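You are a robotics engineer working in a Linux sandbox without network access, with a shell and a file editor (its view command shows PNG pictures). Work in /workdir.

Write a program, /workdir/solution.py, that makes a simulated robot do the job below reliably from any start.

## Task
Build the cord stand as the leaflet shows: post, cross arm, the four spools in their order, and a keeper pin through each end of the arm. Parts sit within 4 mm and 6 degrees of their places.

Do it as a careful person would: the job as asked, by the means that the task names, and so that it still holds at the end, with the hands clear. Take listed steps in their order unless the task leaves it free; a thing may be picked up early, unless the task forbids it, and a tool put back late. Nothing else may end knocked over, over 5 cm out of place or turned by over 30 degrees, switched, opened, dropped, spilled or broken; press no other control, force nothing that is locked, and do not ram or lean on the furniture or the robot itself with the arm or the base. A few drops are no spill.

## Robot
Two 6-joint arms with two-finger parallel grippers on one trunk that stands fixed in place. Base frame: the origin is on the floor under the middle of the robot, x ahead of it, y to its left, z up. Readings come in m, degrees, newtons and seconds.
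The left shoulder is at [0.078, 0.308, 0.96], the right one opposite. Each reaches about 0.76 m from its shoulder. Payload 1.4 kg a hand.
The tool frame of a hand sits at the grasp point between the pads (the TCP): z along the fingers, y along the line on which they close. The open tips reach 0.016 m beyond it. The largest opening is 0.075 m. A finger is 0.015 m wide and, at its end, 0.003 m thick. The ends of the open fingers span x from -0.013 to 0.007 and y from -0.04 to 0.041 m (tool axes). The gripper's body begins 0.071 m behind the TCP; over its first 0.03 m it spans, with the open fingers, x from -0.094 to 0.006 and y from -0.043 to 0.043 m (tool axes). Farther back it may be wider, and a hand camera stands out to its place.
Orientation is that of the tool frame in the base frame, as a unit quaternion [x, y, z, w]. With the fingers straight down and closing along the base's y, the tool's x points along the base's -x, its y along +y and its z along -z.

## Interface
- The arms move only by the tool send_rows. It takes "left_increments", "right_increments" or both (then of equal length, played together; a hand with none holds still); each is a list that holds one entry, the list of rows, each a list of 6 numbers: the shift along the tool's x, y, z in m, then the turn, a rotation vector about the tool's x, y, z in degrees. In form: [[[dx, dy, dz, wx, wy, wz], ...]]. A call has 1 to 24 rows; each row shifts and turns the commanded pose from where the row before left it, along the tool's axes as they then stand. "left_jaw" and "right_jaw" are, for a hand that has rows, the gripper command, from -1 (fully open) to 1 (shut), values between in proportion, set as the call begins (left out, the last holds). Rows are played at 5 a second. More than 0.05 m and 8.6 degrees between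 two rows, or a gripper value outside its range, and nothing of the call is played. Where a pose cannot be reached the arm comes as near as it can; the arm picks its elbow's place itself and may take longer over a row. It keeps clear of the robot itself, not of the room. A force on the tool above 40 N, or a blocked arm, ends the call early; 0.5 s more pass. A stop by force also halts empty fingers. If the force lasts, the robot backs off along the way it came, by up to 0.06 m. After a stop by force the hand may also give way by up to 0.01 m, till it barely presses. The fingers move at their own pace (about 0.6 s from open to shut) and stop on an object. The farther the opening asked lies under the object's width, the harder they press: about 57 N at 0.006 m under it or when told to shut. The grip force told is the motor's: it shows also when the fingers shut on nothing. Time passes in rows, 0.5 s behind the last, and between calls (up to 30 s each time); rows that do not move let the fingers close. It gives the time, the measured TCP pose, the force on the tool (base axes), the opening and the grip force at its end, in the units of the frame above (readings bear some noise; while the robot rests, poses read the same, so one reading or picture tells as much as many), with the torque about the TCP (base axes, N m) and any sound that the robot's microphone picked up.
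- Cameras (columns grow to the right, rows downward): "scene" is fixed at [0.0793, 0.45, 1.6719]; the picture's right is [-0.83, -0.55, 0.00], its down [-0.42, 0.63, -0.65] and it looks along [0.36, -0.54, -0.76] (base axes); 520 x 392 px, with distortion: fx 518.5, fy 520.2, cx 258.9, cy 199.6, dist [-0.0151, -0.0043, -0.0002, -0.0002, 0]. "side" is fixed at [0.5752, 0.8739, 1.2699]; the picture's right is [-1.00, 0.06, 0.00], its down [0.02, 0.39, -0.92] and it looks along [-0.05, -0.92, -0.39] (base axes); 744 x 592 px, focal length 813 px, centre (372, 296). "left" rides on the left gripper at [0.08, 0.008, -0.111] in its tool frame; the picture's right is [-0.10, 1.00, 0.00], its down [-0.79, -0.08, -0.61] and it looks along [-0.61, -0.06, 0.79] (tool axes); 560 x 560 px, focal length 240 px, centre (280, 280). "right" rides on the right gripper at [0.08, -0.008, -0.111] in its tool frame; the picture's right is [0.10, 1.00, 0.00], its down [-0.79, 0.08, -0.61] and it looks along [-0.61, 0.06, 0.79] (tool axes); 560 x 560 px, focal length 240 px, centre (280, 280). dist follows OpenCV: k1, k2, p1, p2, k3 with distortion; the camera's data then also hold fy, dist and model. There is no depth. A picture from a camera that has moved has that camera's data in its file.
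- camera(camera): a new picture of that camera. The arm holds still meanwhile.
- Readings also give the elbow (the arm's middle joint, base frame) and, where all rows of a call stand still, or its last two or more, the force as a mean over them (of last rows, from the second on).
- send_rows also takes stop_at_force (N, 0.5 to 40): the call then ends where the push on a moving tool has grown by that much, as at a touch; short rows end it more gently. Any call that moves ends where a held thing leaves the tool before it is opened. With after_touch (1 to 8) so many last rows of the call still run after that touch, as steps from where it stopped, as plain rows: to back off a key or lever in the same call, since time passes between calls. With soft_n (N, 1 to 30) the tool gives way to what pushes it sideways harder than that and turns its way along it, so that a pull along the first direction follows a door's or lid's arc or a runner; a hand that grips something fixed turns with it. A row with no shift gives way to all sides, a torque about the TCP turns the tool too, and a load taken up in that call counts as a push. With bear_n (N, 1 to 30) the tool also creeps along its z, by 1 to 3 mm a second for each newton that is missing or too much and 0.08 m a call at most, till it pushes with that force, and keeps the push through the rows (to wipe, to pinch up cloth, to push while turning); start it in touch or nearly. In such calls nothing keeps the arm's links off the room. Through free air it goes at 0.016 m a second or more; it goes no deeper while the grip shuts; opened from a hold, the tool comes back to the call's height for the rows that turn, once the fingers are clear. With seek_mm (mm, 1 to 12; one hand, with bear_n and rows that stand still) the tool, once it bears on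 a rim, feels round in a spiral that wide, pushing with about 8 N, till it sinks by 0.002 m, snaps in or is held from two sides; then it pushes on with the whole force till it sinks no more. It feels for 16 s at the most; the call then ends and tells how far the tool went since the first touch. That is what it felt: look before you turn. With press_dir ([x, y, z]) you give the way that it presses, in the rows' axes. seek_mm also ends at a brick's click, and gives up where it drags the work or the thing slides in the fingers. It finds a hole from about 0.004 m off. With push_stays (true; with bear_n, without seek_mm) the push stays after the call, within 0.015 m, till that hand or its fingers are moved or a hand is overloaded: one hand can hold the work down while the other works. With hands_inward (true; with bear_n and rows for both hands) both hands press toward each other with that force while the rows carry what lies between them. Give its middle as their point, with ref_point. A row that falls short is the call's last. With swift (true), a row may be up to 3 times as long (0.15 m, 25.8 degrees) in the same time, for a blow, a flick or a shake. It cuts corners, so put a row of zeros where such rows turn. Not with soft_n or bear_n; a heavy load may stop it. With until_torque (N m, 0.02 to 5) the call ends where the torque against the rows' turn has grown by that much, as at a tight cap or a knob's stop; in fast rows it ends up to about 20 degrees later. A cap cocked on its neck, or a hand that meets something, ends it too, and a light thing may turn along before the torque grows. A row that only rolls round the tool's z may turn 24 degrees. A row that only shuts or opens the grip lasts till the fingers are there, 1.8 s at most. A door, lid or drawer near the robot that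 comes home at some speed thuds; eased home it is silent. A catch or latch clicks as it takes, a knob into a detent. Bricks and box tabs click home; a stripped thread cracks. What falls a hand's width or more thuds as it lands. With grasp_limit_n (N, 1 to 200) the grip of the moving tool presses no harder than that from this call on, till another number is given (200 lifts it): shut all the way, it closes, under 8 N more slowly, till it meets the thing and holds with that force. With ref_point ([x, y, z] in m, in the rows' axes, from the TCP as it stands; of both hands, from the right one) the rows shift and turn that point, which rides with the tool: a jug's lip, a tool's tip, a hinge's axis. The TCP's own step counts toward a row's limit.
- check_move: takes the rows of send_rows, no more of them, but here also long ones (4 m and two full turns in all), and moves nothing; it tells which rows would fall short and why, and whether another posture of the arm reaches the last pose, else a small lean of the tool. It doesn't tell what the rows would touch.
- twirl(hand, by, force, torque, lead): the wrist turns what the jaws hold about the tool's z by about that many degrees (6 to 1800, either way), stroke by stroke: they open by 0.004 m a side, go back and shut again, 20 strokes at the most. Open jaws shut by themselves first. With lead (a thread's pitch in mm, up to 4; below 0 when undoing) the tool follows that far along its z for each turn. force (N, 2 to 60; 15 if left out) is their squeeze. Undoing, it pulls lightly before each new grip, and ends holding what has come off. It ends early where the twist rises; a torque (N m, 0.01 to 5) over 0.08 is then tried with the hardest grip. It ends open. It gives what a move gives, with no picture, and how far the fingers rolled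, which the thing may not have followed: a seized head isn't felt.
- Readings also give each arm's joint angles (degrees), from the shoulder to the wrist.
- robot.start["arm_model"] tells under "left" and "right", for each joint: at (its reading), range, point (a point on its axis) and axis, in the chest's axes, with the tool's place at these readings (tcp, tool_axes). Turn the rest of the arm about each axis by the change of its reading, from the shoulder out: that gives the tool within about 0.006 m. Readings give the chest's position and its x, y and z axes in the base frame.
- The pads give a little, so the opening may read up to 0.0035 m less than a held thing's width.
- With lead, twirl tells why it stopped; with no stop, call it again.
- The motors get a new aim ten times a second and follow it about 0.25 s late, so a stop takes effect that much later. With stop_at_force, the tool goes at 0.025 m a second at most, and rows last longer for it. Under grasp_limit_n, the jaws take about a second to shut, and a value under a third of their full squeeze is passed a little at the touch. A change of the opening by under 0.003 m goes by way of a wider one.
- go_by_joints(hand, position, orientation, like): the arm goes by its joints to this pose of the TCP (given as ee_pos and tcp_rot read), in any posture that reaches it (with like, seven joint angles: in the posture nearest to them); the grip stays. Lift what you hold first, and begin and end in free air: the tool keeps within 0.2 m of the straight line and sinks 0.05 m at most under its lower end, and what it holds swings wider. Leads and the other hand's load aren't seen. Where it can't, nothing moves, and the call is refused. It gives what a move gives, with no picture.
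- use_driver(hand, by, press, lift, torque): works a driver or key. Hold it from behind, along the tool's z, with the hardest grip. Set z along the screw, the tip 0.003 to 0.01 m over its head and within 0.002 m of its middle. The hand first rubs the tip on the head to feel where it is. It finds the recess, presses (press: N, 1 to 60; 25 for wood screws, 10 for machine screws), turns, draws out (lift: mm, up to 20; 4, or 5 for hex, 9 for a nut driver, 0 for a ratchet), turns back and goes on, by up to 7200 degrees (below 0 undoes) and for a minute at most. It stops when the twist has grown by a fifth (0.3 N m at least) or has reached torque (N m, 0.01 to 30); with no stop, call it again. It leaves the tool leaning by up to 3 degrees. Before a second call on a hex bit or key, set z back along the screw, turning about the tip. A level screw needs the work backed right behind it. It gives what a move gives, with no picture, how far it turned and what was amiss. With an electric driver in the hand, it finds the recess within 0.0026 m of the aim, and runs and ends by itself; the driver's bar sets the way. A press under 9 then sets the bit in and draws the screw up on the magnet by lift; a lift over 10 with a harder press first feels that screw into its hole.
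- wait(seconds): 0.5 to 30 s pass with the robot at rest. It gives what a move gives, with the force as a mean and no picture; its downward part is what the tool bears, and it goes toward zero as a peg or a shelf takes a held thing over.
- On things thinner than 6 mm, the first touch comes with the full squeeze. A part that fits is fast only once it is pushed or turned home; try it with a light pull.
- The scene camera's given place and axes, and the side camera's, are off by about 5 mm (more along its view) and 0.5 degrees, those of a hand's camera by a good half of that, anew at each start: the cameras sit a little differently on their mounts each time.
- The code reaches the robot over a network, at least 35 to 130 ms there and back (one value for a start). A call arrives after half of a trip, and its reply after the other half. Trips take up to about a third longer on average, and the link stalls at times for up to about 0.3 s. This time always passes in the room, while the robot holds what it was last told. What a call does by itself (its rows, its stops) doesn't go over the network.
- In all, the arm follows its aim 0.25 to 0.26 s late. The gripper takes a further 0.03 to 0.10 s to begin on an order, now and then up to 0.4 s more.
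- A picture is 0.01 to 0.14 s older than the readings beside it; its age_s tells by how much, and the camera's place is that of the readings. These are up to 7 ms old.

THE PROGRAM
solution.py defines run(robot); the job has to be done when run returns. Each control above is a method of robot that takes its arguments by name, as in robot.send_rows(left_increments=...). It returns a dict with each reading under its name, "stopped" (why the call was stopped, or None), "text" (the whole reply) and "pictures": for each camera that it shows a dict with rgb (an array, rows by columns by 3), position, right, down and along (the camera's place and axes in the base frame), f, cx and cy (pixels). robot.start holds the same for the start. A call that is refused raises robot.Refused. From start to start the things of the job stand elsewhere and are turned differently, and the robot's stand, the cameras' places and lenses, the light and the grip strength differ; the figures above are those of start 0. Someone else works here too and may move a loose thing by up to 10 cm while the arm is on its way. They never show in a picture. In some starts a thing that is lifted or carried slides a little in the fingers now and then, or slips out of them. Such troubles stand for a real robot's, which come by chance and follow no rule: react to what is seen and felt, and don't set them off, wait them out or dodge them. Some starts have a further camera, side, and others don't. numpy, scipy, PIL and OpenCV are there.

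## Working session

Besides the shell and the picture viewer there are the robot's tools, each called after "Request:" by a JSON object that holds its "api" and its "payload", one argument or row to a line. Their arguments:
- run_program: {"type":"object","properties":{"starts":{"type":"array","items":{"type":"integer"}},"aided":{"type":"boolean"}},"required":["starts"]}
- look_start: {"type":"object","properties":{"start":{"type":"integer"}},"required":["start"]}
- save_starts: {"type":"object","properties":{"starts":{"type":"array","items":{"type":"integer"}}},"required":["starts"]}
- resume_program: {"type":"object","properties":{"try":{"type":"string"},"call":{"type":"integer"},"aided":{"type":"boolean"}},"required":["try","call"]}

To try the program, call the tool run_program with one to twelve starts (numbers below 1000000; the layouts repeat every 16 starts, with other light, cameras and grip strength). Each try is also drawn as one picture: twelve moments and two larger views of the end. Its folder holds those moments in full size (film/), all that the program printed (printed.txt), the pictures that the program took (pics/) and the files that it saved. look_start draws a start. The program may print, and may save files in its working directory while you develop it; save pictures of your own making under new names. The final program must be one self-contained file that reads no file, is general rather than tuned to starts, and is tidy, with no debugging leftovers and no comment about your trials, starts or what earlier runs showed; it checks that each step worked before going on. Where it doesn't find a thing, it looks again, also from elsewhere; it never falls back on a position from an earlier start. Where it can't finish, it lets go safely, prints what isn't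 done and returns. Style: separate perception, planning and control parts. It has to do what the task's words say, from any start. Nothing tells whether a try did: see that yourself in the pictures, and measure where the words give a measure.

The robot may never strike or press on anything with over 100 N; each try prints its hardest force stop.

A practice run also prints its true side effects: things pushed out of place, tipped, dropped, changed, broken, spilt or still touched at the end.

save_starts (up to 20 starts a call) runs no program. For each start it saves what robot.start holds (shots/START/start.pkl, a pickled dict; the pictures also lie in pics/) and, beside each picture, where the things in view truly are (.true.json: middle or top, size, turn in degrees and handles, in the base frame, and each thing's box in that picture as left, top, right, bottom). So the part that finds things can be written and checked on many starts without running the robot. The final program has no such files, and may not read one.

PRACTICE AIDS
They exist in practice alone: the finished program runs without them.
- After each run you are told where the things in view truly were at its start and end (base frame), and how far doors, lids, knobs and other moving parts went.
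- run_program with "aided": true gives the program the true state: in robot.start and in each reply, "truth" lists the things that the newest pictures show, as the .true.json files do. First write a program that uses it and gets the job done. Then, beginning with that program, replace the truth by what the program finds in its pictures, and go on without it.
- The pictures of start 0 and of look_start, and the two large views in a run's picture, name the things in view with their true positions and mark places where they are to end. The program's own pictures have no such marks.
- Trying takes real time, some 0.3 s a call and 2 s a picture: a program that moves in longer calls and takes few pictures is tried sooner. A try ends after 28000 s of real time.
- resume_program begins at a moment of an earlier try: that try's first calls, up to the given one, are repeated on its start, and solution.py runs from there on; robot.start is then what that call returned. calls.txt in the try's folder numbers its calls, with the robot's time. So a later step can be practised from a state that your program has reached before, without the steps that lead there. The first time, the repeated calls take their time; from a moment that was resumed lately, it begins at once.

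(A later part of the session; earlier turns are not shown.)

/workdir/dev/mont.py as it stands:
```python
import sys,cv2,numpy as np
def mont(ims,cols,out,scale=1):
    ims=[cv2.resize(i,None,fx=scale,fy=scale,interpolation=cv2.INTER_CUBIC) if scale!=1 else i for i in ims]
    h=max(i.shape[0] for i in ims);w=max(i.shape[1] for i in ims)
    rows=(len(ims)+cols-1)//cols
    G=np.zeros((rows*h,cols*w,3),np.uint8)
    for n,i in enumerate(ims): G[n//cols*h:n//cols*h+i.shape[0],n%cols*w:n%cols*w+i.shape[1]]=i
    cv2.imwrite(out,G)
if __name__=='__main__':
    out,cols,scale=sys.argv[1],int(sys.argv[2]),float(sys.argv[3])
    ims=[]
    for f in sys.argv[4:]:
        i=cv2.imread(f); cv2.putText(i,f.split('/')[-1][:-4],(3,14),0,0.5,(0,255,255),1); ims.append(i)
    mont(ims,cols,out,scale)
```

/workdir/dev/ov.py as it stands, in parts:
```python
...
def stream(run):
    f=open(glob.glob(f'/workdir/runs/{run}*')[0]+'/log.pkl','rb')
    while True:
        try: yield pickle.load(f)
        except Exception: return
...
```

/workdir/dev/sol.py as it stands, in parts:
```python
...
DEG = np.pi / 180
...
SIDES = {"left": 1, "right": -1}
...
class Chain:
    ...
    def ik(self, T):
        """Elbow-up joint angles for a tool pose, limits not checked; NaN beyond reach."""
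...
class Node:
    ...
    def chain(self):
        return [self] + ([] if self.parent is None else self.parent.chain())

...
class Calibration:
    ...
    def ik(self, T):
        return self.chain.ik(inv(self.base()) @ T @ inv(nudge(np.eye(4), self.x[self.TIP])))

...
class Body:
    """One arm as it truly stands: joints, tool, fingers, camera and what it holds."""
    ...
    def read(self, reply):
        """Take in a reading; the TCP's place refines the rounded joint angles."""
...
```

```bash
cd /workdir; cut -c1-170 runs/009_start34/notes.txt | tail -n +12
```

```text
[ 18   32s p08] find keeper pin True [-146.4 -347.5   10.3]
[ 18   32s p08] leg post loose right True 0.2
[ 21   53s p09] look right True 0.91 2018 [ 2.9 -0.5  0.4  0.3  0.5 -0.4]
[ 21   53s p09]       measure cross arm loose False 0.49 1338 [0. 0. 0. 0. 0. 0.]
[ 21   53s p09] TROUBLE a part has been moved
[ 21   53s p09] find cross arm False False
[ 22   53s p10] look scene True 0.98 1230 [0. 0. 0. 0. 0. 0.]
[ 23   53s p11] look side True 0.95 740 [0. 0. 0. 0. 0. 0.]
[ 23   53s p11] find cross arm True [-164.3 -148.    10. ]
[ 23   53s p11] leg post loose right True 0.2
[ 31   68s p13]       reach 4 calls, miss [-0.6  0.1 -0.9] [ 0.1  0.  -0.1]
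[ 32   69s p13]    jaws right 21.2
[ 33   72s p13] leg post held right True 0.0
[ 36   82s p13] watcher True True
[ 38   82s p15] look left True 0.85 1453 [-1.4  0.2 -3.   0.5 -0.4 -0.1]
[ 38   82s p15]       measure blue spool loose True 0.92 330 [ 0.6 -1.6  0.3 -0.  -0.5 -0. ]
[ 38   82s p15]       measure post held True 0.76 332 [ 0.6 -2.   0.7  0.5  0.1  0.5]
[ 38   82s p15]    miss [-1.  -0.8 50.3] [-0.6  0.4 -0.4]
[ 44   92s p15]       reach 6 calls, miss [0.9 0.2 2. ] [0.  0.3 0. ]
[ 46   92s p17] look left True 0.83 1402 [-0.   0.  -0.1  0.  -0.  -0. ]
[ 46   92s p17]    miss [ 1.8 -0.5 34. ] [ 0.2 -0.4  0.2]
[ 51   97s p19] look left True 0.84 1404 [ 0.   0.1 -0.   0.  -0.  -0. ]
[ 51   97s p19]    miss [-0.4  0.1 32.5] [0.1 0.1 0.2]
[ 52  100s p19] entered [-0.   0.2 19.9] [-1.5  0.3  0.1]
[ 54  100s p21] look left True 0.84 1399 [ 0.   0.1 -0.   0.  -0.  -0. ]
[ 54  100s p21]    miss [ 0.  -0.2 19.9] [-0.  -0.1 -0.1]
[ 55  102s p21] slid [-0.3  0.2  0.4] [-0.9 -0.7  1.6]
[ 56  104s p21] pushed [-1.2 -0.  -0.6] [-0.8 -1.1  6.6]
[ 59  105s p23] look left True 0.83 1402 [-0.  -0.1 -0.1  0.   0.  -0. ]
[ 59  105s p23]       measure post held True 0.64 228 [ 0.  -0.  -0.  -0.   0.  -0.1]
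[ 59  105s p23]    miss [-0.1 -0.   0.6] [ 0.  -0.1 -0.1]
[ 63  110s p25] look left True 0.79 1489 [ 0.2  0.  -0.1  0.   0.  -0. ]
[ 63  110s p25]    in seat 0.98 1
[ 63  110s p25] RESULT post 0.5 built [-0.1 -0.1  0.5  0.   0.1 -0.1]
[ 63  110s p25] leg cross arm loose left True 0.2
[ 68  124s p26] look left True 0.81 796 [-1.1 -1.9  5.7 -0.1  0.2  0.2]
[ 68  124s p26]       measure cross arm loose True 0.85 809 [ 0.3 -1.5 -0.4 -0.6  0.6  0.1]
[ 71  128s p27] look left True 0.81 749 [-1.2  0.7 -0.1 -0.1 -0.1 -0. ]
[ 75  134s p27]       reach 4 calls, miss [ 0.8 -0.9  0.7] [ 0.1  0.1 -0.2]
[ 76  136s p27]    jaws left 33.8
[ 77  139s p27] leg cross arm held left True 0.0
[ 79  148s p27] watcher True True
[ 81  148s p29] look right True 0.93 1578 [-1.6 -0.5 -1.9 -0.2  0.1 -0.2]
[ 81  148s p29]    miss [-0.   0.8 41.8] [0.6 0.7 0.1]
[ 84  150s p31]    miss [-0.8 -0.6 24. ] [0.2 0.1 0.2]
[ 85  153s p31] entered [-0.5  0.6  8.5] [-1.8  0.4 -2.3]
[ 87  153s p33]    miss [-0.3  0.2  8.7] [ 0.3 -0.   0.3]
[ 88  155s p33] slid [-0.6  0.2  0.7] [-0.7  0.  -0.5]
[ 89  157s p33] pushed [ 0.2  0.3 -0.5] [-0.6  0.1  5.5]
[ 92  158s p35]    miss [ 0.2 -0.1  0.5] [-0.  -0.  -0.1]
[ 95  163s p36] look left True 0.9 1599 [-0.  -0.6 -0.2  0.1  0.   0.1]
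[ 96  163s p37]       measure post built False 0.36 328 [0. 0. 0. 0. 0. 0.]
[ 96  163s p37]    in seat 0.89 4
[ 96  163s p37] RESULT cross arm 0.49 built [0.2 0.  0.5 0.3 0.1 0. ]
[ 96  163s p37] leg red spool loose left True 0.04
[101  177s p38]       measure red spool loose True 0.93 438 [ 0.3  1.   0.3  0.1 -0.4  0. ]
[101  177s p38]       measure blue spool loose True 0.93 450 [ 0.2  1.1 -0.1 -0.3  0.4 -0. ]
[109  189s p39]    jaws left 46.1
[110  192s p39] leg red spool held left True 0.04
[113  204s p39] watcher True True
[115  204s p41]    miss [ -2.2  -2.1 131.3] [ 0.8 -2.2  0.6]
[120  210s p43]    miss [ -1.5  -0.3 111.8] [ 0.  -0.2 -0.1]
[121  212s p43] entered [ -1.3   1.  101.2] [ 0.3 -2.1 -0.9]
[123  212s p45]       measure cross arm built True 0.87 972 [0.4 0.1 0.2 0.7 2.1 0.2]
[123  212s p45]    miss [ -6.2   2.2 103. ] [-0.8  0.1  1.9]
[128  221s p45]       reach 4 calls, miss [ 0.5 -0.2 -0.8] [0.2 0.1 0.2]
[130  221s p47]       measure cross arm built True 0.96 968 [-0.1 -0.1 -0.4 -1.2 -2.1 -0.1]
[130  221s p47]    miss [  3.9  -0.6 110.5] [ 1.1 -1.1 -2.1]
[136  231s p47]       reach 6 calls, miss [ 0.6 -0.7  1.9] [0.1 0.2 0.3]
[138  231s p49]    miss [  2.4  -0.8 111.5] [-0.1 -0.2 -0.3]
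[142  235s p51]    miss [  1.   -0.4 111.4] [-0.  -0.2 -0.2]
[143  238s p51] entered [-0.1  0.4 98.4] [-0.1 -0.9 -0.3]
[145  238s p53]    miss [-0.1 -0.2 98.8] [-0.1  0.2 -0. ]
[146  244s p53] slid [1.1 0.2 0.3] [ 0.3 -1.  -0.7]
[147  245s p53] pushed [ 1.8 -0.7 -3. ] [-0.3  0.2 -0.9]
[150  247s p55]       measure post built True 0.92 55 [ 0.8  1.3 -0.  -1.1  0.4 -0.1]
[150  247s p55]    miss [2.  0.6 0.8] [0.2 1.7 0.6]
[153  251s p56] look left True 0.89 1433 [-0.   0.6 -0.4 -0.1  0.  -0.1]
[154  251s p57]       measure post built True 1.0 44 [-0.3 -1.6 -0.   0.8 -0.2 -0.1]
[154  251s p57]    in seat 0.91 1
[154  251s p57] RESULT red spool 1.13 built [-1.4  0.2  1.1  0.4 -0.3 -0. ]
[154  251s p57] leg black spool loose left True 0.0
[163  271s p58]       reach 4 calls, miss [0.1 0.2 0.2] [ 0.  -0.1  0. ]
[168  278s p59]       reach 4 calls, miss [-0.2 -0.2  0.4] [-0.1  0.  -0.1]
[169  279s p59]    jaws left 46.1
[170  282s p59] leg black spool held left True 0.0
[173  295s p59] watcher True True
[174  295s p60]       measure green spool loose True 0.97 313 [-0.4 -0.6  1.  -0.1  0.1 -0. ]
[175  295s p61] look right True 0.99 1250 [-2.3  3.5  0.7 -0.5 -0.5  0.5]
[175  295s p61]       measure black spool held True 0.58 776 [ 0.3 -0.  -0.4  0.1 -0.2  0. ]
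[175  295s p61]    miss [  2.5   0.6 130.4] [ 1.   0.1 -0.2]
[179  299s p63]       measure black spool held True 0.57 785 [ 0.1 -0.   0.   0.  -0.   0. ]
[179  299s p63]    miss [  0.4  -0.4 112.2] [ 0.   0.3 -0.4]
[180  301s p63] entered [-1.1  0.  98.2] [-0.1 -0.2 -0.4]
[181  301s p64] look left True 0.89 1420 [-0.6 -0.3 -0.3  0.1 -0.1 -0. ]
[182  301s p65]       measure black spool held True 0.59 794 [ 0.1 -0.   0.   0.  -0.   0. ]
[182  301s p65]    miss [-1.   0.2 97.5] [ 0.1  0.  -0.3]
[183  307s p65] slid [-0.7  0.1  0.3] [0.5 0.4 0.1]
[184  309s p65] pushed [-1.8  0.1 -3.7] [-0.5  0.5 -0.5]
[187  310s p67]       measure post built True 0.95 135 [-0.4 -1.2 -0.   1.  -0.4  0.3]
[187  310s p67]       measure cross arm built True 0.93 711 [-2.  -1.3  0.8  1.2 -0.5 -0.6]
[187  310s p67]       measure black spool held True 0.53 795 [ 0.1 -0.   0.  -0.   0.  -0. ]
[187  310s p67]    miss [-0.8  0.8  0.7] [-1.  -0.9 -1.9]
[190  315s p68]       measure keeper pin loose True 0.96 191 [-0.1  0.7 -0.  -1.6 -1.1 -0. ]
[191  315s p69]       measure post built True 0.95 172 [ 0.9  1.3 -0.  -1.1  0.2 -1. ]
[191  315s p69]       measure cross arm built True 0.79 981 [ 1.3  1.2 -0.6 -0.1  0.7  1.2]
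[191  315s p69]    in seat 0.8 18
[191  315s p69] RESULT black spool 1.12 built [ 1.3 -0.   1.1 -0.2  0.   0. ]
[191  315s p69] leg blue spool loose left True 0.08
[200  336s p71] look left True 0.87 895 [-0.4 -0.1  0.   0.1 -0.1 -0. ]
[203  341s p71]    jaws left 42.1
[204  344s p71] leg blue spool held left True 0.0
[208  360s p71] watcher True True
[210  360s p73]       measure blue spool held True 0.86 590 [ 1.3 -0.  -2.8 -0.3 -0.7  0. ]
[210  360s p73]    miss [ 6.8  0.3 93.3] [-0.6 -1.2 -0.3]
[214  367s p73]       reach 4 calls, miss [ 1.  -0.4 -0.2] [ 0.1  0.  -0.1]
[216  367s p75]    miss [-0.3 -1.5 70.9] [-0.3  0.2  0.1]
[217  369s p75] entered [ 0.  -0.9 57.7] [-0.1 -0.3  0.1]
[219  369s p77]    miss [-0.2 -0.6 58.5] [-0.3  0.  -0. ]
[220  373s p77] slid [1.3 0.5 0.4] [ 0.3 -1.3 -0.2]
[221  375s p77] pushed [ 2.8  0.5 -2.4] [ 0.7 -1.7 -0.2]
[224  377s p79]       measure cross arm built True 0.83 432 [ 2.   0.4  0.4  0.7  0.4 -0.3]
[224  377s p79]    miss [1.9 0.5 0.2] [-0.8  0.3 -0. ]
[228  381s p81]       measure cross arm built True 0.78 584 [-2.5 -0.1  0.1  0.2 -0.8  0.1]
[228  381s p81]    in seat 0.91 1
[228  381s p81] RESULT blue spool 0.33 built [-1.6  0.1  0.3  0.3 -0.   0. ]
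[228  381s p81] leg green spool loose left True 0.26
[231  392s p82]       measure green spool loose True 0.95 439 [-0.4 -1.   0.9  0.4  0.2 -0. ]
[234  396s p83] look left True 0.86 852 [-0.8 -0.1  0.7  0.1 -0.1  0. ]
[234  396s p83]       measure green spool loose True 0.97 540 [ 0.2  0.1 -2.3 -0.3 -0.  -0. ]
[238  403s p83]       reach 4 calls, miss [ 0.3 -0.7  1.7] [ 0.1  0.  -0.3]
[239  405s p83]    jaws left 43.2
[240  407s p83] leg green spool held left True 0.0
[243  420s p83] watcher True True
[244  420s p84] look left True 0.89 1290 [ 0.2 -0.4  0.1  0.   0.1 -0.2]
[245  420s p85]       measure keeper pin loose True 0.92 53 [ 1.2  0.4 -0.1 -0.5  0.6  0. ]
[245  420s p85]       measure green spool held True 0.9 769 [ 0.7 -0.  -1.5 -0.   0.   0. ]
[245  420s p85]    miss [ 2.1  2.3 88.1] [ 1.   0.2 -0.2]
[249  426s p86] look left True 0.88 1383 [-0.2 -0.2  0.1 -0.   0.  -0.1]
[250  426s p87]       measure cross arm built True 0.71 302 [-0.  -0.   0.  -0.2  0.1 -0.1]
[250  426s p87]    miss [ 1.   0.3 72.1] [ 0.3  0.3 -0.1]
[251  429s p87] entered [-0.3 -0.7 58.2] [ 0.7 -1.3 -0.9]
[252  429s p88] look left True 0.9 1414 [-0.1  0.1  0.2 -0.   0.   0. ]
[253  429s p89]    miss [-0.4 -0.8 58.1] [ 0.  -0.  -0.2]
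[254  433s p89] slid [-0.6 -0.8 -0.9] [ 0.7 -0.2 -1.9]
[255  434s p89] pushed [-0.4 -0.4 -4.3] [-0.8  0.7 -0.1]
[257  436s p90] look left True 0.9 1177 [ 0.8 -0.1 -0.1 -0.   0.2 -0.1]
[257  436s p90]       measure keeper pin loose True 0.95 196 [-0.5 -0.4 -0.7 -0.2 -1.7 -0. ]
[258  436s p91]       measure cross arm built True 0.81 424 [-1.  -0.4  0.1 -0.9 -0.2 -1.8]
[258  436s p91]       measure green spool held True 0.84 676 [-2.3 -0.1  3.2  0.1  0.8  0. ]
[258  436s p91]    miss [ 1.3 -1.   1.1] [ 0.3  2.  -1.5]
[261  441s p92] look left True 0.86 1302 [ 0.3  0.1 -0.1 -0.   0.  -0.1]
[262  441s p93]       measure post built True 0.85 51 [-0.9  0.5 -0.  -0.5 -0.3  0.7]
[262  441s p93]       measure cross arm built True 0.72 548 [-0.  -1.   0.  -0.1 -0.  -0.5]
[262  441s p93]    in seat 0.9 2
[262  441s p93] RESULT green spool 0.78 built [ 1.6 -0.1  0.8 -1.1  0.  -0. ]
[262  441s p93] leg keeper pin loose right True 0.0
[267  459s p94] look right True 0.82 724 [ 0.2 -0.3 -0.1  0.1 -0.  -0. ]
[269  462s p95] look right True 0.82 719 [ 0.1 -0.4  0.1  0.1 -0.1  0. ]
[273  469s p95]    jaws right 11.5
[274  471s p95] leg keeper pin held right True 0.0
[277  482s p95] watcher True True
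[278  482s p96] look right True 0.89 1350 [ 0.4 -0.2 -1.4  0.1  0.1  0.2]
[279  482s p97] look left True 0.89 1618 [ 0.1 -0.3 -0.1 -0.   0.1  0. ]
[279  482s p97]       measure cross arm built True 0.87 251 [ 1.2  0.8 -0.1 -0.4  0.8 -0.5]
[279  482s p97]       measure keeper pin held True 0.63 241 [-0.3 -0.  -0.3 -0.  -0.  -0. ]
[279  482s p97]    miss [-1.7 -3.5 42.1] [ 0.6  0.6 -0.5]
[284  491s p97]       reach 5 calls, miss [ 0.1 -0.1 -0.8] [ 0. -0. -0.]
[285  491s p98] look right True 0.88 1366 [ 0.2 -0.2 -0.4  0.1  0.   0. ]
[286  491s p99] look left True 0.89 1631 [ 0.1 -0.1 -0.1 -0.   0.   0. ]
[286  491s p99]       measure keeper pin held False 0.55 208 [0. 0. 0. 0. 0. 0.]
[286  491s p99] TROUBLE the keeper pin does not show in the hand
[287  492s p99]    jaws right 11.5
[287  492s p99] leg keeper pin held right True 0.0
[292  508s p99] watcher True True
[294  508s p101] look left True 0.9 1630 [ 0.7 -0.5 -0.3  0.   0.2  0.1]
[294  508s p101]       measure keeper pin held True 0.56 258 [ 0.1  0.  -0.1  0.  -0.1 -0. ]
[294  508s p101]    miss [ 0.6 -1.4 43.9] [-0.  -0.1  0.1]
[297  512s p102] look right True 0.89 1379 [ 0.  -0.2 -0.4  0.1  0.  -0. ]
[298  512s p103] look left True 0.89 1623 [ 0.1 -0.1 -0.1 -0.   0.   0. ]
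[298  512s p103]       measure keeper pin held False 0.55 213 [0. 0. 0. 0. 0. 0.]
[298  512s p103] TROUBLE the keeper pin does not show in the hand
[299  514s p103]    jaws right 11.5
[299  514s p103] leg keeper pin held right True 0.0
[304  529s p103] watcher True True
[306  529s p105]       measure keeper pin held False 0.62 243 [0. 0. 0. 0. 0. 0.]
[306  529s p105] TROUBLE the keeper pin does not show in the hand
[307  531s p105]    jaws right 11.5
[307  531s p105] leg keeper pin held right True 0.0
[312  546s p105] watcher True True
[314  546s p107]       measure keeper pin held False 0.53 251 [0. 0. 0. 0. 0. 0.]
[314  546s p107] TROUBLE the keeper pin does not show in the hand
[315  548s p107]    jaws right 11.5
[315  548s p107] leg keeper pin held right True 0.0
[320  563s p107] watcher True True
[322  563s p109]       measure keeper pin held False 0.61 263 [0. 0. 0. 0. 0. 0.]
[322  563s p109] TROUBLE the keeper pin does not show in the hand
[323  565s p109]    jaws right 11.5
[323  565s p109] leg keeper pin held right True 0.0
[328  580s p109] watcher True True
[330  580s p111]       measure keeper pin held True 0.66 227 [ 0.  -0.1  0.  -0.1 -0.3 -0. ]
[330  580s p111]    miss [-0.  -0.7 43.9] [ 0.1 -0.2  0.2]
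[335  589s p111]       reach 5 calls, miss [-0.1  0.1 -0.5] [ 0.  -0.  -0.2]
[336  589s p112] look right True 0.89 1367 [ 0.2 -0.3 -0.5  0.1  0.   0. ]
[337  589s p113] look left True 0.9 1587 [-0.2  0.   0.  -0.  -0.  -0. ]
[337  589s p113]       measure keeper pin held False 0.6 224 [0. 0. 0. 0. 0. 0.]
[337  589s p113] TROUBLE the keeper pin does not show in the hand
[337  589s p113] END cpu 63.29
```

View /workdir/runs/009_start34/film.png

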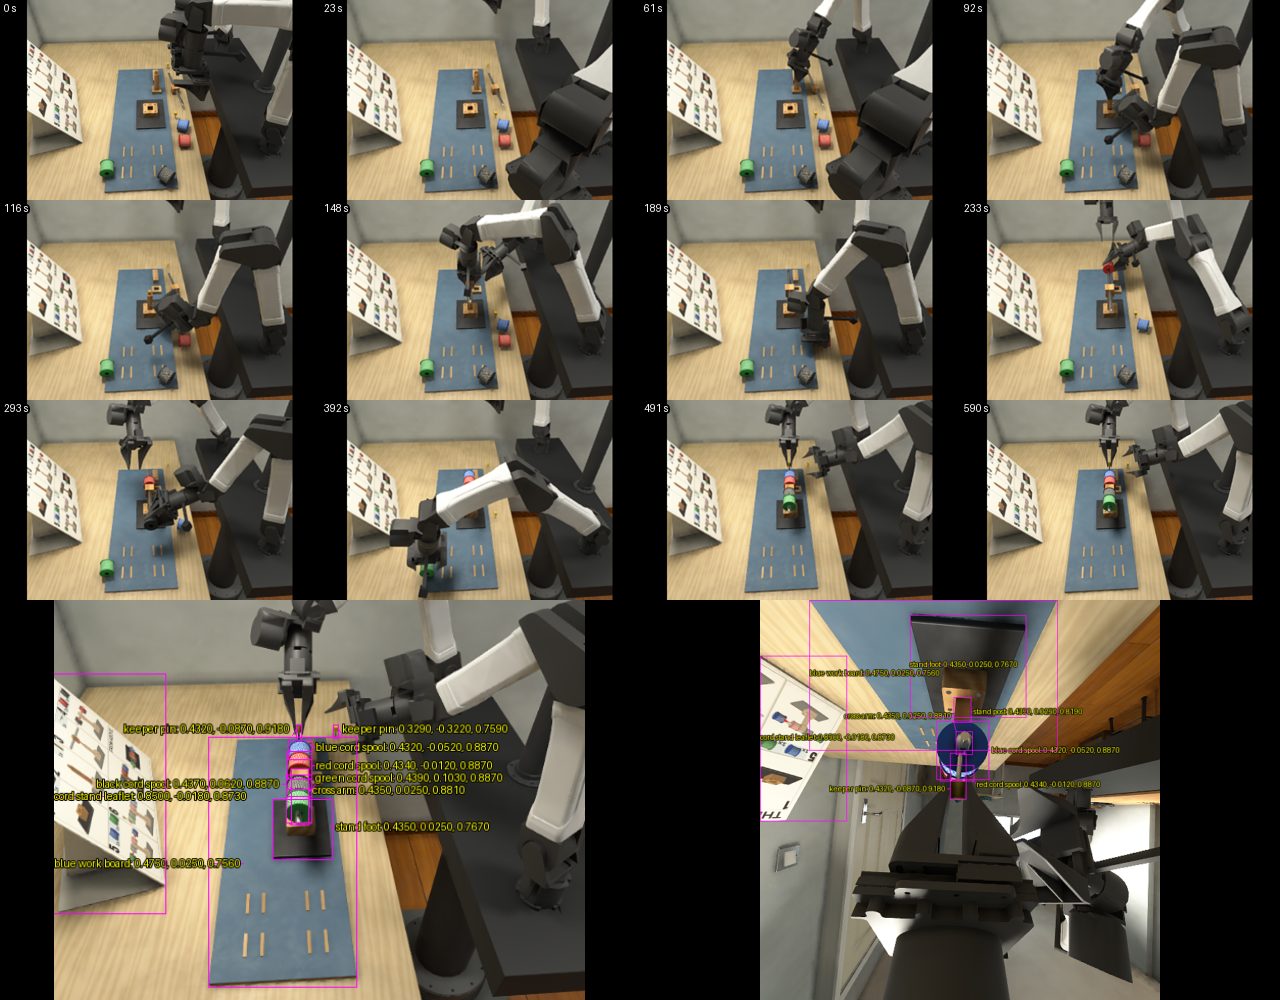

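```bash
cd /workdir; grep -n "RESULT red" runs/009_start43/notes.txt; cut -c1-170 runs/009_start43/notes.txt | sed -n '/RESULT red/,$p' | head -60; echo; cut -c1-170 runs/009_start35/notes.txt | sed -n '/RESULT blue/,$p' | head -60
```

```text
115:[148  275s p52] RESULT red spool 1.9 built [-2.  -0.1  1.9 -0.1 -0.8  0. ]
[148  275s p52] RESULT red spool 1.9 built [-2.  -0.1  1.9 -0.1 -0.8  0. ]
[148  275s p52] leg black spool loose left True 0.25
[152  288s p53] look left True 0.87 1707 [-2.6 -3.8  0.5  0.  -0.3  0.4]
[156  296s p53]       reach 4 calls, miss [ 3.2 -1.7  5.1] [-0.1  0.7 -0. ]
[157  296s p54] look left True 0.89 1452 [-0.6 -0.1 -0.7 -0.2 -0.   0.1]
[161  303s p54]       reach 4 calls, miss [-0.5 -1.4  1.6] [-0.1  0.2 -0. ]
[162  304s p54]    jaws left 42.0
[163  307s p54] leg black spool held left True 0.0
[166  322s p54] watcher True True
[167  322s p55] look left True 0.88 1291 [ 0.1  1.1  0.8 -0.3  0.1 -0.1]
[168  322s p56]       measure green spool loose True 0.68 175 [-0.1 -0.2  0.7  0.2  0.4 -0. ]
[168  322s p56]       measure black spool held True 0.64 750 [-0.7 -0.1  0.1 -0.3  0.3 -0. ]
[168  322s p56]    miss [  5.4  -1.7 131.5] [0.5 1.4 0.3]
[171  326s p57] look left True 0.86 1299 [ 0.4 -2.2  0.2  0.4  0.1 -0.1]
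[172  326s p58]       measure green spool loose True 0.69 126 [-0.  -0.1 -0.1  0.2  0.2 -0. ]
[172  326s p58]       measure black spool held True 0.59 747 [-0.  -0.   0.  -0.1  0.1 -0. ]
[172  326s p58]    miss [  1.4   0.2 111. ] [0.2 0.  0.1]
[173  329s p58] entered [ 1.  -0.6 97.8] [-0.1 -0.3  0.1]
[174  329s p59] look left True 0.86 1241 [ 0.2  0.6  0.4 -0.1  0.1 -0. ]
[175  329s p60]       measure green spool loose False 0.36 96 [0. 0. 0. 0. 0. 0.]
[175  329s p60]       measure black spool held True 0.58 743 [-0.  -0.  -0.1 -0.1  0.   0. ]
[175  329s p60]    miss [ 0.7 -1.3 97.8] [ 0.2 -0.1  0. ]
[176  335s p60] slid [-0.4  0.4  1. ] [-0.1  0.7 -0.4]
[177  337s p60] pushed [-1.2  2.1 -2. ] [-0.4  1.7  0.3]
[180  338s p62]       measure cross arm built True 0.66 671 [-4.2  1.7  0.2 -0.8 -0.8 -0.3]
[180  338s p62]       measure black spool held False 0.46 717 [0. 0. 0. 0. 0. 0.]
[180  338s p62] TROUBLE the black spool does not show in the hand
[181  340s p62]    jaws left 42.0
[181  340s p62] leg black spool held left True 0.0
[186  361s p62] watcher True True
[187  361s p63] look left True 0.85 1278 [ 1.2 -0.6  0.5  0.1  0.2 -0.2]
[188  361s p64]       measure cross arm built False 0.27 516 [0. 0. 0. 0. 0. 0.]
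[188  361s p64]       measure black spool held True 0.46 707 [-0.  -0.   0.1  0.   0.  -0. ]
[188  361s p64]    miss [ 30.    9.  132.6] [ 5.5  1.3 -0. ]
[194  374s p64]       reach 6 calls, miss [ -3.9   2.5 -13.1] [-2.6 -0.5 -0.4]
[196  374s p66]       measure cross arm built False 0.37 531 [0. 0. 0. 0. 0. 0.]
[196  374s p66]       measure black spool held True 0.47 712 [ 0.  -0.   0.   0.  -0.1  0. ]
[196  374s p66]    miss [ 12.8   4.2 112.2] [2.6 0.3 0.3]
[202  385s p66]       reach 6 calls, miss [-1.8  2.2 -8.3] [-1.9 -0.4 -0.1]
[203  385s p67] look left True 0.89 1358 [-0.2  0.  -0.1  0.  -0.   0.1]
[204  385s p68]       measure cross arm built False 0.39 547 [0. 0. 0. 0. 0. 0.]
[204  385s p68]       measure black spool held False 0.43 734 [0. 0. 0. 0. 0. 0.]
[204  385s p68] TROUBLE the black spool does not show in the hand
[205  387s p68]    jaws left 42.0
[205  387s p68] leg black spool held left True 0.0
[210  404s p68] watcher True True
[212  404s p70]       measure cross arm built False 0.41 519 [0. 0. 0. 0. 0. 0.]
[212  404s p70]       measure black spool held True 0.5 737 [-0.  -0.  -0.  -0.   0.1  0. ]
[212  404s p70]    miss [ 11.8   3.6 131.2] [ 2.6  0.7 -0.1]
[218  416s p70]       reach 6 calls, miss [-2.1  2.2 -8.2] [-1.9 -0.4 -0. ]
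[220  416s p72]       measure cross arm built False 0.41 509 [0. 0. 0. 0. 0. 0.]
[220  416s p72]       measure black spool held False 0.49 725 [0. 0. 0. 0. 0. 0.]
[220  416s p72] TROUBLE the black spool does not show in the hand
[221  418s p72]    jaws left 42.0
[221  418s p72] leg black spool held left True 0.0
[226  437s p72] watcher True True
[228  437s p74]       measure blue spool loose True 0.68 119 [ 0.   0.2  0.   0.2 -0.1 -0. ]
[228  437s p74]       measure cross arm built False 0.38 511 [0. 0. 0. 0. 0. 0.]
[228  437s p74]       measure black spool held True 0.51 739 [ 0.1  0.   0.1  0.  -0.   0. ]
[228  437s p74]    miss [ 12.1   3.4 131.2] [ 2.6  0.5 -0.1]

[205  367s p71] RESULT blue spool 0.81 built [-2.7  0.3  0.8  0.7 -0.6  0. ]
[205  367s p71] leg green spool loose right True 0.12
[214  389s p73] look right True 0.89 1122 [ 0.8 -0.7 -0.   0.1  0.1  0.1]
[216  392s p73]    jaws right 46.1
[217  395s p73] leg green spool held right True 0.02
[219  405s p73] text None left hand out of reach, approached as far as the arm can: row 16 (row 16: the arm would meet the other arm; short by 0.018 m and 0.0 degrees)
[219  405s p73] watcher True False
[220  405s p74]    miss [ 1.9 -0.3 90.2] [-0.3 -1.2  0.1]
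[226  415s p74]       reach 6 calls, miss [-0.3  0.5 -1.8] [0.2 0.1 0.2]
[227  415s p75]    miss [ 2.2 -0.9 71.1] [-0.2  0.1 -0.2]
[233  425s p75]       reach 6 calls, miss [ 0.4 -0.2 -1.6] [ 0.1 -0.1  0.1]
[234  425s p76]    miss [ 1.9 -0.5 70.8] [-0.2  0.1 -0.2]
[237  429s p77]    miss [ 0.7 -0.5 70.6] [ 0.   0.1 -0.2]
[238  431s p77] entered [-1.9  0.6 61.6] [-0.2  1.6 -0.8]
[239  431s p78]       measure cross arm built False 0.41 347 [0. 0. 0. 0. 0. 0.]
[239  431s p78]    miss [-1.9  0.9 61.9] [ 0.1 -0.7  0.2]
[240  435s p78] slid [-19.4   9.1  49.4] [0.6 9.8 0.2]
[241  438s p78] pushed [-27.3  12.1  21.2] [ 1.1  7.1 -0.2]
[243  440s p79] look right True 0.84 895 [-0.2  0.9  0.2 -0.2 -0.1 -0.1]
[243  440s p79]       measure cross arm built False 0.15 331 [0. 0. 0. 0. 0. 0.]
[243  440s p79]       measure green spool held False 0.58 533 [0. 0. 0. 0. 0. 0.]
[243  440s p79] TROUBLE the green spool does not show in the hand
[244  442s p79]    jaws right 46.1
[244  442s p79] leg green spool held right True 0.04
[248  454s p79] text None left hand out of reach, approached as far as the arm can: row 16 (row 16: the arm would meet the other arm; short by 0.023 m and 0.0 degrees)
[248  454s p79] watcher True False
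[249  454s p80] look right True 0.75 955 [ 0.5 -0.   0.7  0.   0.1  0. ]
[249  454s p80]       measure cross arm built True 0.97 485 [-0.1  3.   0.1 -0.3  0.1  2.3]
[249  454s p80]       measure green spool held True 0.85 526 [-0.8  0.  -0.3 -0.  -2.7 -0. ]
[249  454s p80]    miss [ -1.6 -12.   89. ] [-0.  -1.   1.4]
[253  460s p81] look right True 0.67 960 [ 0.1 -0.   0.3  0.   0.   0. ]
[253  460s p81]    miss [-0.  -0.5 71.3] [ 0.1 -0.2 -0.2]
[254  462s p81] entered [ 0.8  1.9 61.1] [-0.2  0.   0.5]
[255  462s p82] look right True 0.66 1062 [-1.8 -1.5 -0.9 -0.1 -0.1 -0.8]
[255  462s p82]       measure cross arm built False 0.48 310 [0. 0. 0. 0. 0. 0.]
[255  462s p82]    miss [-1.2  1.7 62.8] [-0.1 -0.4 -0.7]
[259  468s p83] look right True 0.65 963 [ 0.3  0.3  0.3 -0.   0.1  0. ]
[259  468s p83]       measure cross arm built True 0.72 465 [-8.8  2.1  3.8 -0.3 -5.1  5.3]
[259  468s p83]    miss [ 16.5 -14.4  78.9] [-0.4  7.2 -1.8]
[262  473s p84] look right True 0.74 1007 [-1.   0.5 -0.4 -0.1 -0.2  0. ]
[262  473s p84]       measure cross arm built True 0.84 320 [ 2.8 -2.6 -3.2  0.5  2.  -3.9]
[262  473s p84]    miss [-7.5 11.9 69.6] [ 0.4 -4.6  0. ]
[264  475s p85] look right True 0.69 1027 [ 0.7 -0.1  0.4  0.   0.1 -0.1]
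[264  475s p85]    miss [-1.1  0.5 69.9] [ 0.1 -0.1  0.2]
[265  477s p85] entered [ 0.5  0.6 57.5] [-0.5 -0.4 -0.8]
[266  477s p86] look right True 0.71 1103 [-1.2 -1.8 -0.3 -0.1  0.  -0.6]
[266  477s p86]       measure cross arm built True 0.9 212 [ 2.6 -1.6  2.  -0.2  0.7  0.4]
[266  477s p86]    miss [-0.8  0.2 56. ] [-0.1  0.6  0.3]
[267  482s p86] slid [ 1.3  0.7 -1.4] [ 0.2  0.4 -1.3]
[268  484s p86] pushed [ 1.1  1.  -2.6] [ 0.   1.3 -0.2]
[270  485s p87] look right False 0.56 1188 [0. 0. 0. 0. 0. 0.]
[271  485s p88] look right False 0.59 1187 [0. 0. 0. 0. 0. 0.]
[271  485s p88] TROUBLE the right camera's picture could not be placed
[272  489s p88]    jaws right 46.1
[272  489s p88] leg green spool held right True 0.0
[275  497s p88] text None heard: thud, thud
[276  502s p88] watcher True True
[277  502s p89] look right False 0.46 1148 [0. 0. 0. 0. 0. 0.]
[278  502s p90] look right False 0.43 1173 [0. 0. 0. 0. 0. 0.]
[278  502s p90] TROUBLE the right camera's picture could not be placed
```

```bash
cd /workdir; cut -c1-170 runs/009_start33/notes.txt | sed -n '/RESULT red/,$p' | head -24; python dev/ov.py 009_start34 98,280,240,70 99,280,200,70 60,280,280,140 61,280,220,140
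```

```text
[128  247s p41] RESULT red spool 0.89 built [-1.4 -0.1  0.9  0.6 -0.1 -0. ]
[128  247s p41] leg black spool loose left True 0.0
[136  267s p42]       reach 4 calls, miss [ 0.4 -0.9  2. ] [0.  0.3 0. ]
[137  267s p43] look left True 0.87 1213 [-0.   1.   0.  -0.1  0.1 -0. ]
[141  274s p43]       reach 4 calls, miss [-2.2  2.5 -1.3] [-0.1 -0.5 -0.3]
[142  276s p43]    jaws left 44.1
[143  278s p43] leg black spool held left True 0.0
[146  292s p43] watcher True True
[147  292s p44] look left True 0.86 1506 [-1.9 -0.6  1.  -0.2 -0.3 -0. ]
[148  292s p45]       measure black spool held False 0.59 698 [0. 0. 0. 0. 0. 0.]
[148  292s p45] TROUBLE the black spool does not show in the hand
[149  294s p45]    jaws left 43.7
[149  294s p45] leg black spool held left True 0.0
[154  312s p45] watcher True True
[155  312s p46] look left True 0.85 1491 [-0.1  0.3  0.2 -0.1  0.  -0.1]
[156  312s p47]       measure black spool held False 0.58 704 [0. 0. 0. 0. 0. 0.]
[156  312s p47] TROUBLE the black spool does not show in the hand
[157  314s p47]    jaws left 43.7
[157  314s p47] leg black spool held left True 0.0
[162  331s p47] watcher True True
[163  331s p48] look left True 0.82 1499 [ 0.2 -0.7  0.4  0.1  0.1  0.1]
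[164  331s p49]       measure black spool held False 0.56 701 [0. 0. 0. 0. 0. 0.]
[164  331s p49] TROUBLE the black spool does not show in the hand
[165  333s p49]    jaws left 43.7
```

View /workdir/v/ov.png

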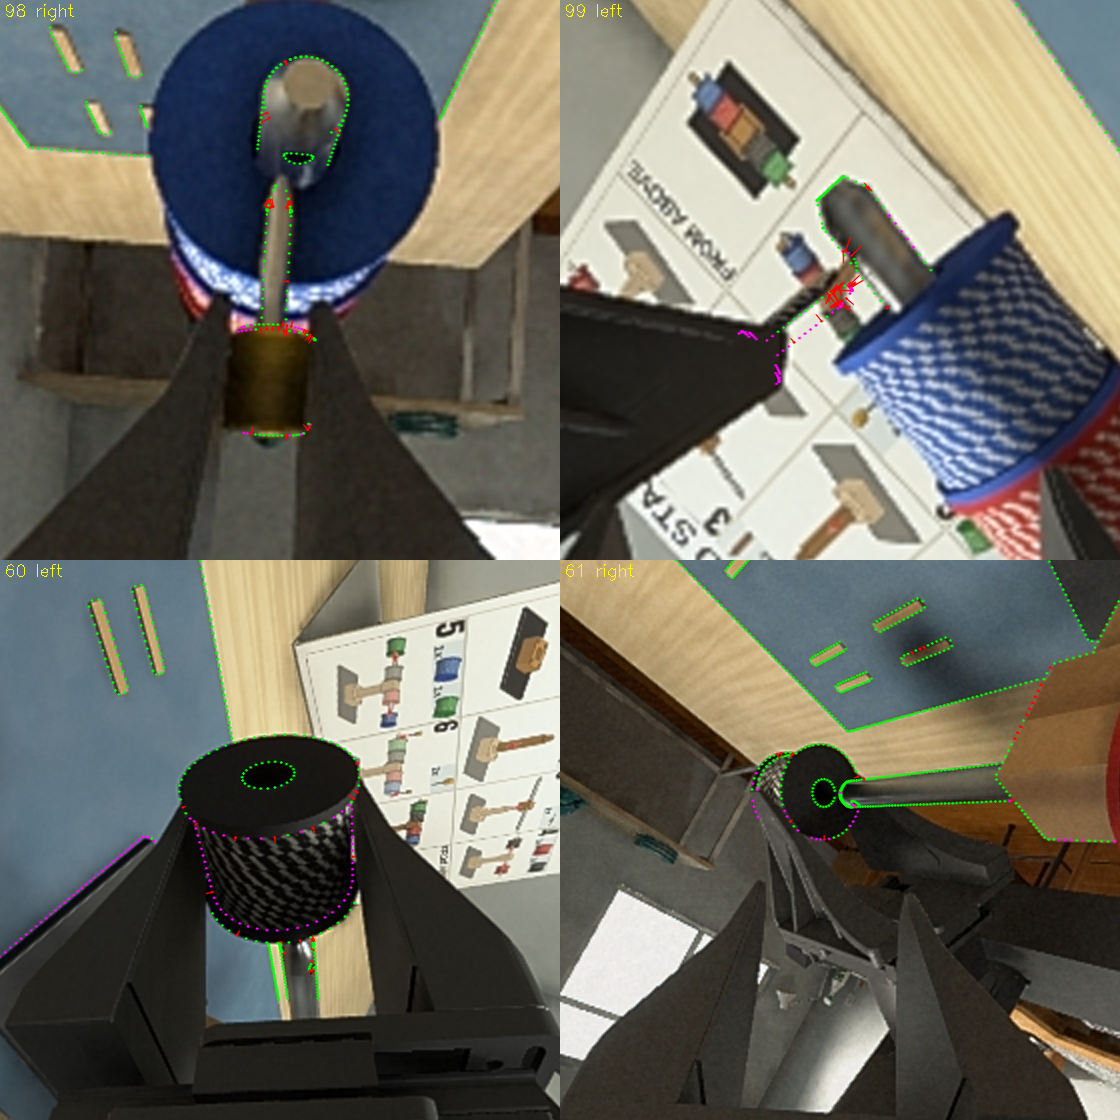

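```bash
cd /workdir; python dev/ov.py 009_start35 77,280,250,130 78,280,250,130 79,280,250,130 81,280,250,130 82,280,250,130 86,280,250,130
```

```text
(no output)
```

View /workdir/v/ov.png

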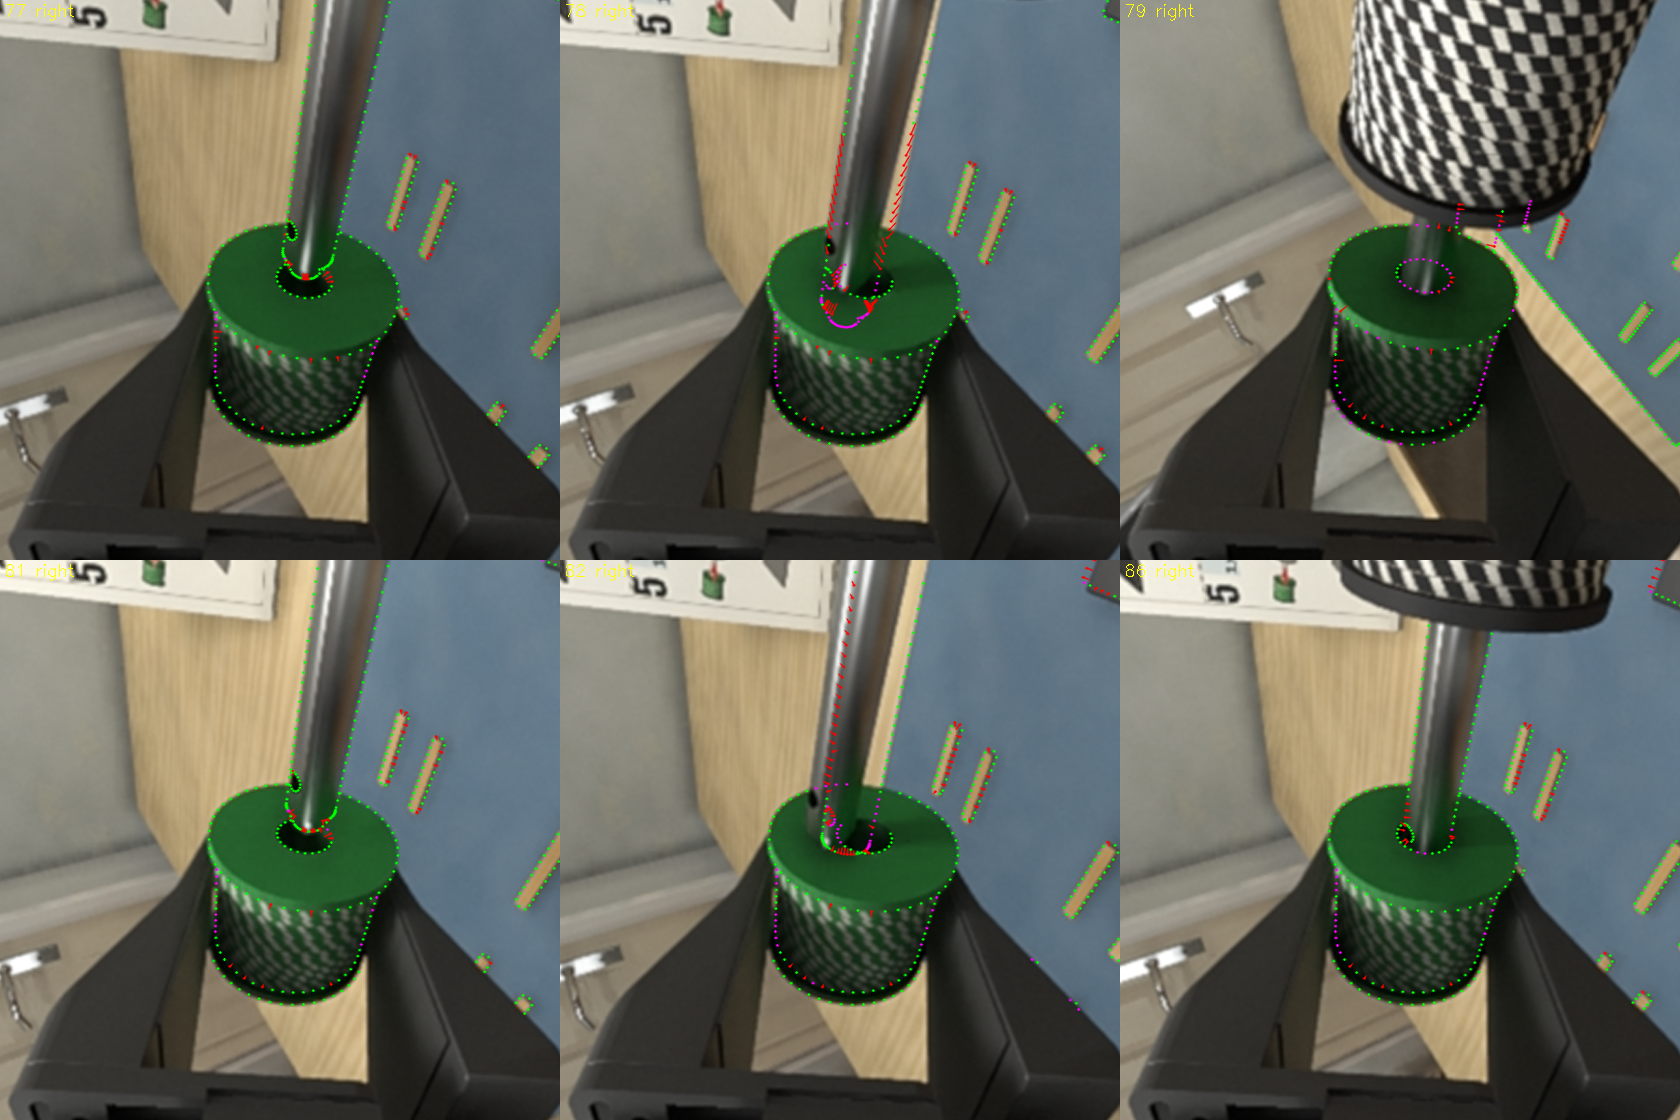

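```bash
cd /workdir; cat > dev/an11.py <<'EOF'
import sys; sys.path.insert(0,'dev')
from sol import *
from ov import stream
np.set_printoptions(precision=2,suppress=True,linewidth=220)
def data(run):
    rows=[];pend=None
    for a,b,c in stream(run):
        if a=='start': B={h:Body(c,h) for h in SIDES}
        elif a=='command': pend=[b,*c]; pend.append(None)
        elif a in('send_rows','go_by_joints'):
            for x in B.values(): x.read(c)
            if a=='send_rows' and pend:
                body=B[pend[0]]; pend[-1]=dict(side=pend[0],prev=body.chain.ik(pend[1]),cmd=body.chain.ik(pend[2]),lead=pend[3],q0=pend[4],held=pend[5],q1=body.motors.copy(),chain=body.chain,jaw='grasp_limit_n' in b,stopped=c['stopped'],force=body.force,clock=c['clock'])
                if not rows or rows[-1][0] is not pend: rows.append([pend])
    return [r[0][-1] for r in rows]
if __name__=='__main__':
    D=data(sys.argv[1]); lo,hi=int(sys.argv[2]),int(sys.argv[3])
    for d in D:
        if lo<=d['clock']<=hi and not d['jaw']:
            last=d['cmd'][-2]; mid=d['cmd'][-1]; way=np.sign(np.round((last-mid)/DEG,3)); aim=mid-d['lead'].mean(0)
            print(f"{d['clock']:4.0f} {d['side'][0]} n{len(d['cmd']):2d} want",(aim-d['q0'])/DEG,'err',(d['q1']-aim)/DEG,'way',way.astype(int),'lag',(last-d['q1'])/DEG)
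    print(d['q1']/DEG)
EOF
python dev/an11.py 009_start35 400 432; python dev/an11.py 009_start43 285 304
```

```text
 400 r n21 want [ 12.59  32.82 -53.72 -12.5   54.64  -4.1 ] err [ 0.04 -0.07  0.7  -0.54 -0.75 -0.2 ] way [-1  1  1 -1 -1 -1] lag [-0.28  0.99  0.11 -0.51 -0.04 -0.48]
 405 l n20 want [ 33.97  -8.82  20.02 -15.31 -30.49 115.09] err [ 0.13 -0.76 -3.83  4.48  0.4  -0.4 ] way [ 1 -1  1 -1 -1  1] lag [ 0.24 -0.83  4.88 -5.25 -1.24  0.86]
 407 r n 7 want [-0.71 -4.17  7.27 -3.07  0.95 -0.09] err [ 0.08  0.6   0.25 -0.12 -0.44 -0.01] way [-1 -1  1 -1  1  0] lag [-0.33 -1.54  0.22 -0.55  1.17 -0.04]
 409 r n 5 want [-0.06 -0.59 -0.24  0.16  0.39 -0.08] err [ 0.03  0.55  0.22 -0.07 -0.38  0.07] way [-1 -1 -1  1  1  0] lag [-0.29 -1.74 -1.33  0.57  1.14 -0.12]
 410 r n 5 want [ 0.   -0.55 -0.22  0.07  0.38 -0.08] err [ 0.13  0.5   0.2  -0.06 -0.37  0.08] way [ 0 -1 -1  1  1  0] lag [-0.1  -1.75 -1.33  0.61  1.15 -0.12]
 412 r n 5 want [-0.16 -0.5  -0.2   0.06  0.37 -0.08] err [ 0.07  0.46  0.21  0.03 -0.4   0.08] way [-1 -1 -1  1  1  0] lag [-0.34 -1.76 -1.35  0.55  1.19 -0.13]
 414 r n 5 want [ 0.   -0.46 -0.21 -0.03  0.4  -0.08] err [ 0.1   0.39  0.15  0.15 -0.39  0.08] way [ 0 -1 -1  1  1  0] lag [-0.07 -1.74 -1.32  0.46  1.21 -0.13]
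 415 r n 5 want [-0.17 -0.39 -0.15 -0.19  0.39 -0.08] err [ 0.1   0.36  0.04  0.19 -0.39  0.08] way [-1 -1 -1  0  1  0] lag [-0.38 -1.74 -1.21 -0.19  1.23 -0.12]
 417 r n 5 want [ 0.17 -0.57  0.28 -0.41  0.25 -0.09] err [-0.03  0.54 -0.28  0.42 -0.22  0.09] way [ 1 -1  1 -1  0  0] lag [ 0.35 -1.95  0.73 -1.04  0.4  -0.13]
 419 r n 5 want [ 0.   -0.54  0.28 -0.42  0.25 -0.08] err [-0.08  0.39  0.09  0.18 -0.29  0.08] way [ 0 -1  1 -1  0  0] lag [ 0.1  -1.86  0.41 -0.84  0.46 -0.12]
 420 r n 5 want [ 0.11 -0.39 -0.09 -0.19  0.25 -0.08] err [-0.07  0.37  0.09  0.2  -0.24  0.08] way [ 1 -1  0  0  0  0] lag [ 0.4  -1.88 -0.42 -0.22  0.42 -0.12]
 422 r n 5 want [ 0.07 -0.37 -0.09 -0.19  0.25 -0.08] err [-0.08  0.39  0.02  0.21 -0.24  0.08] way [ 1 -1  0  0  0  0] lag [ 0.41 -1.93 -0.35 -0.23  0.41 -0.12]
 424 r n 5 want [ 0.08 -0.39 -0.03 -0.19  0.25 -0.08] err [-0.02  0.35  0.06  0.15 -0.25  0.07] way [ 1 -1  1  0  0  0] lag [ 0.37 -1.93  0.45 -0.17  0.43 -0.12]
 425 r n 5 want [-0.   -0.35 -0.09 -0.19  0.25 -0.08] err [-0.05  0.34  0.09  0.2  -0.25  0.08] way [ 0 -1  0  0  0  0] lag [ 0.08 -1.95 -0.42 -0.22  0.42 -0.12]
 427 r n 5 want [ 0.08 -0.37 -0.09 -0.21  0.37 -0.08] err [-0.01  0.38  0.02  0.23 -0.16  0.08] way [ 1 -1  0  0  1  0] lag [ 0.36 -2.01 -0.34 -0.25  1.02 -0.13]
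 429 r n 5 want [ 0.   -0.38  0.01 -0.19  0.25 -0.08] err [-0.03  0.28  0.11  0.2  -0.24  0.08] way [ 0 -1  1  0  0  0] lag [ 0.06 -1.95  0.4  -0.22  0.41 -0.12]
 431 r n 8 want [-0.6  -3.28  5.75 -3.39 -0.11 -0.37] err [ 0.15  0.17 -0.25 -0.21 -0.49 -0.22] way [-1 -1  1 -1 -1 -1] lag [-0.44 -1.86  0.76 -0.45 -0.02 -0.41]
[ -6.25  -1.36 108.11  68.28  60.29  99.2 ]
 287 l n22 want [-40.47  22.49 -32.91  43.23 -28.45 -75.37] err [ 0.15  0.3  -0.77 -0.01 -0.15 -0.04] way [ 1  1  1 -1 -1 -1] lag [ 0.2   0.77  1.31 -0.86 -0.76 -0.47]
 291 l n 8 want [-0.27  5.98 -4.21 -0.98  0.44  0.52] err [ 0.13 -0.39 -0.41 -0.33 -0.03 -0.03] way [-1  1 -1 -1  1  1] lag [-0.47  1.42 -1.08 -0.53  0.81  0.64]
 292 l n 5 want [-0.1   0.4   0.4   0.45 -0.   -0.  ] err [ 0.1  -0.37  0.62 -0.04  0.    0.  ] way [-1  1  1  1  0  0] lag [-0.46  1.46  0.3   0.85 -0.05  0.06]
 294 l n 5 want [-0.1   0.37 -0.63  0.03 -0.   -0.  ] err [ 0.06 -0.34  0.33 -0.04 -0.01  0.01] way [-1  1 -1  0  0  0] lag [-0.43  1.49 -1.59  0.04 -0.03  0.06]
 296 l n 5 want [-0.06  0.34 -0.33  0.03 -0.   -0.  ] err [ 0.02 -0.28 -0.47 -0.02  0.02 -0.  ] way [-1  1 -1  0  0  0] lag [-0.4   1.47 -0.84  0.02 -0.06  0.06]
 298 l n 8 want [ 0.01  4.72 -3.29 -0.79 -0.32  0.  ] err [ 0.06 -0.36  0.26 -0.23 -0.07 -0.01] way [ 0  1 -1 -1 -1  0] lag [-0.09  1.6  -1.31 -0.59 -0.81  0.07]
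 300 l n 5 want [-0.06  0.35 -0.27  0.37 -0.   -0.  ] err [ 0.03 -0.32  0.17 -0.18 -0.02  0.01] way [-1  1 -1  1  0  0] lag [-0.41  1.62 -1.26  1.   -0.02  0.05]
 301 l n 5 want [-0.    0.32 -0.17  0.18 -0.   -0.  ] err [ 0.01 -0.32  0.19 -0.17 -0.    0.  ] way [ 0  1 -1  1  0  0] lag [-0.03  1.66 -1.31  1.01 -0.04  0.06]
 303 l n 5 want [ 0.    0.32 -0.19  0.03 -0.   -0.  ] err [ 0.09 -0.29  0.21 -0.03  0.01  0.  ] way [ 0  1 -1  0  0  0] lag [-0.11  1.67 -1.35  0.07 -0.05  0.06]
[  32.98   33.04   59.64   65.72   71.01 -101.9 ]
```

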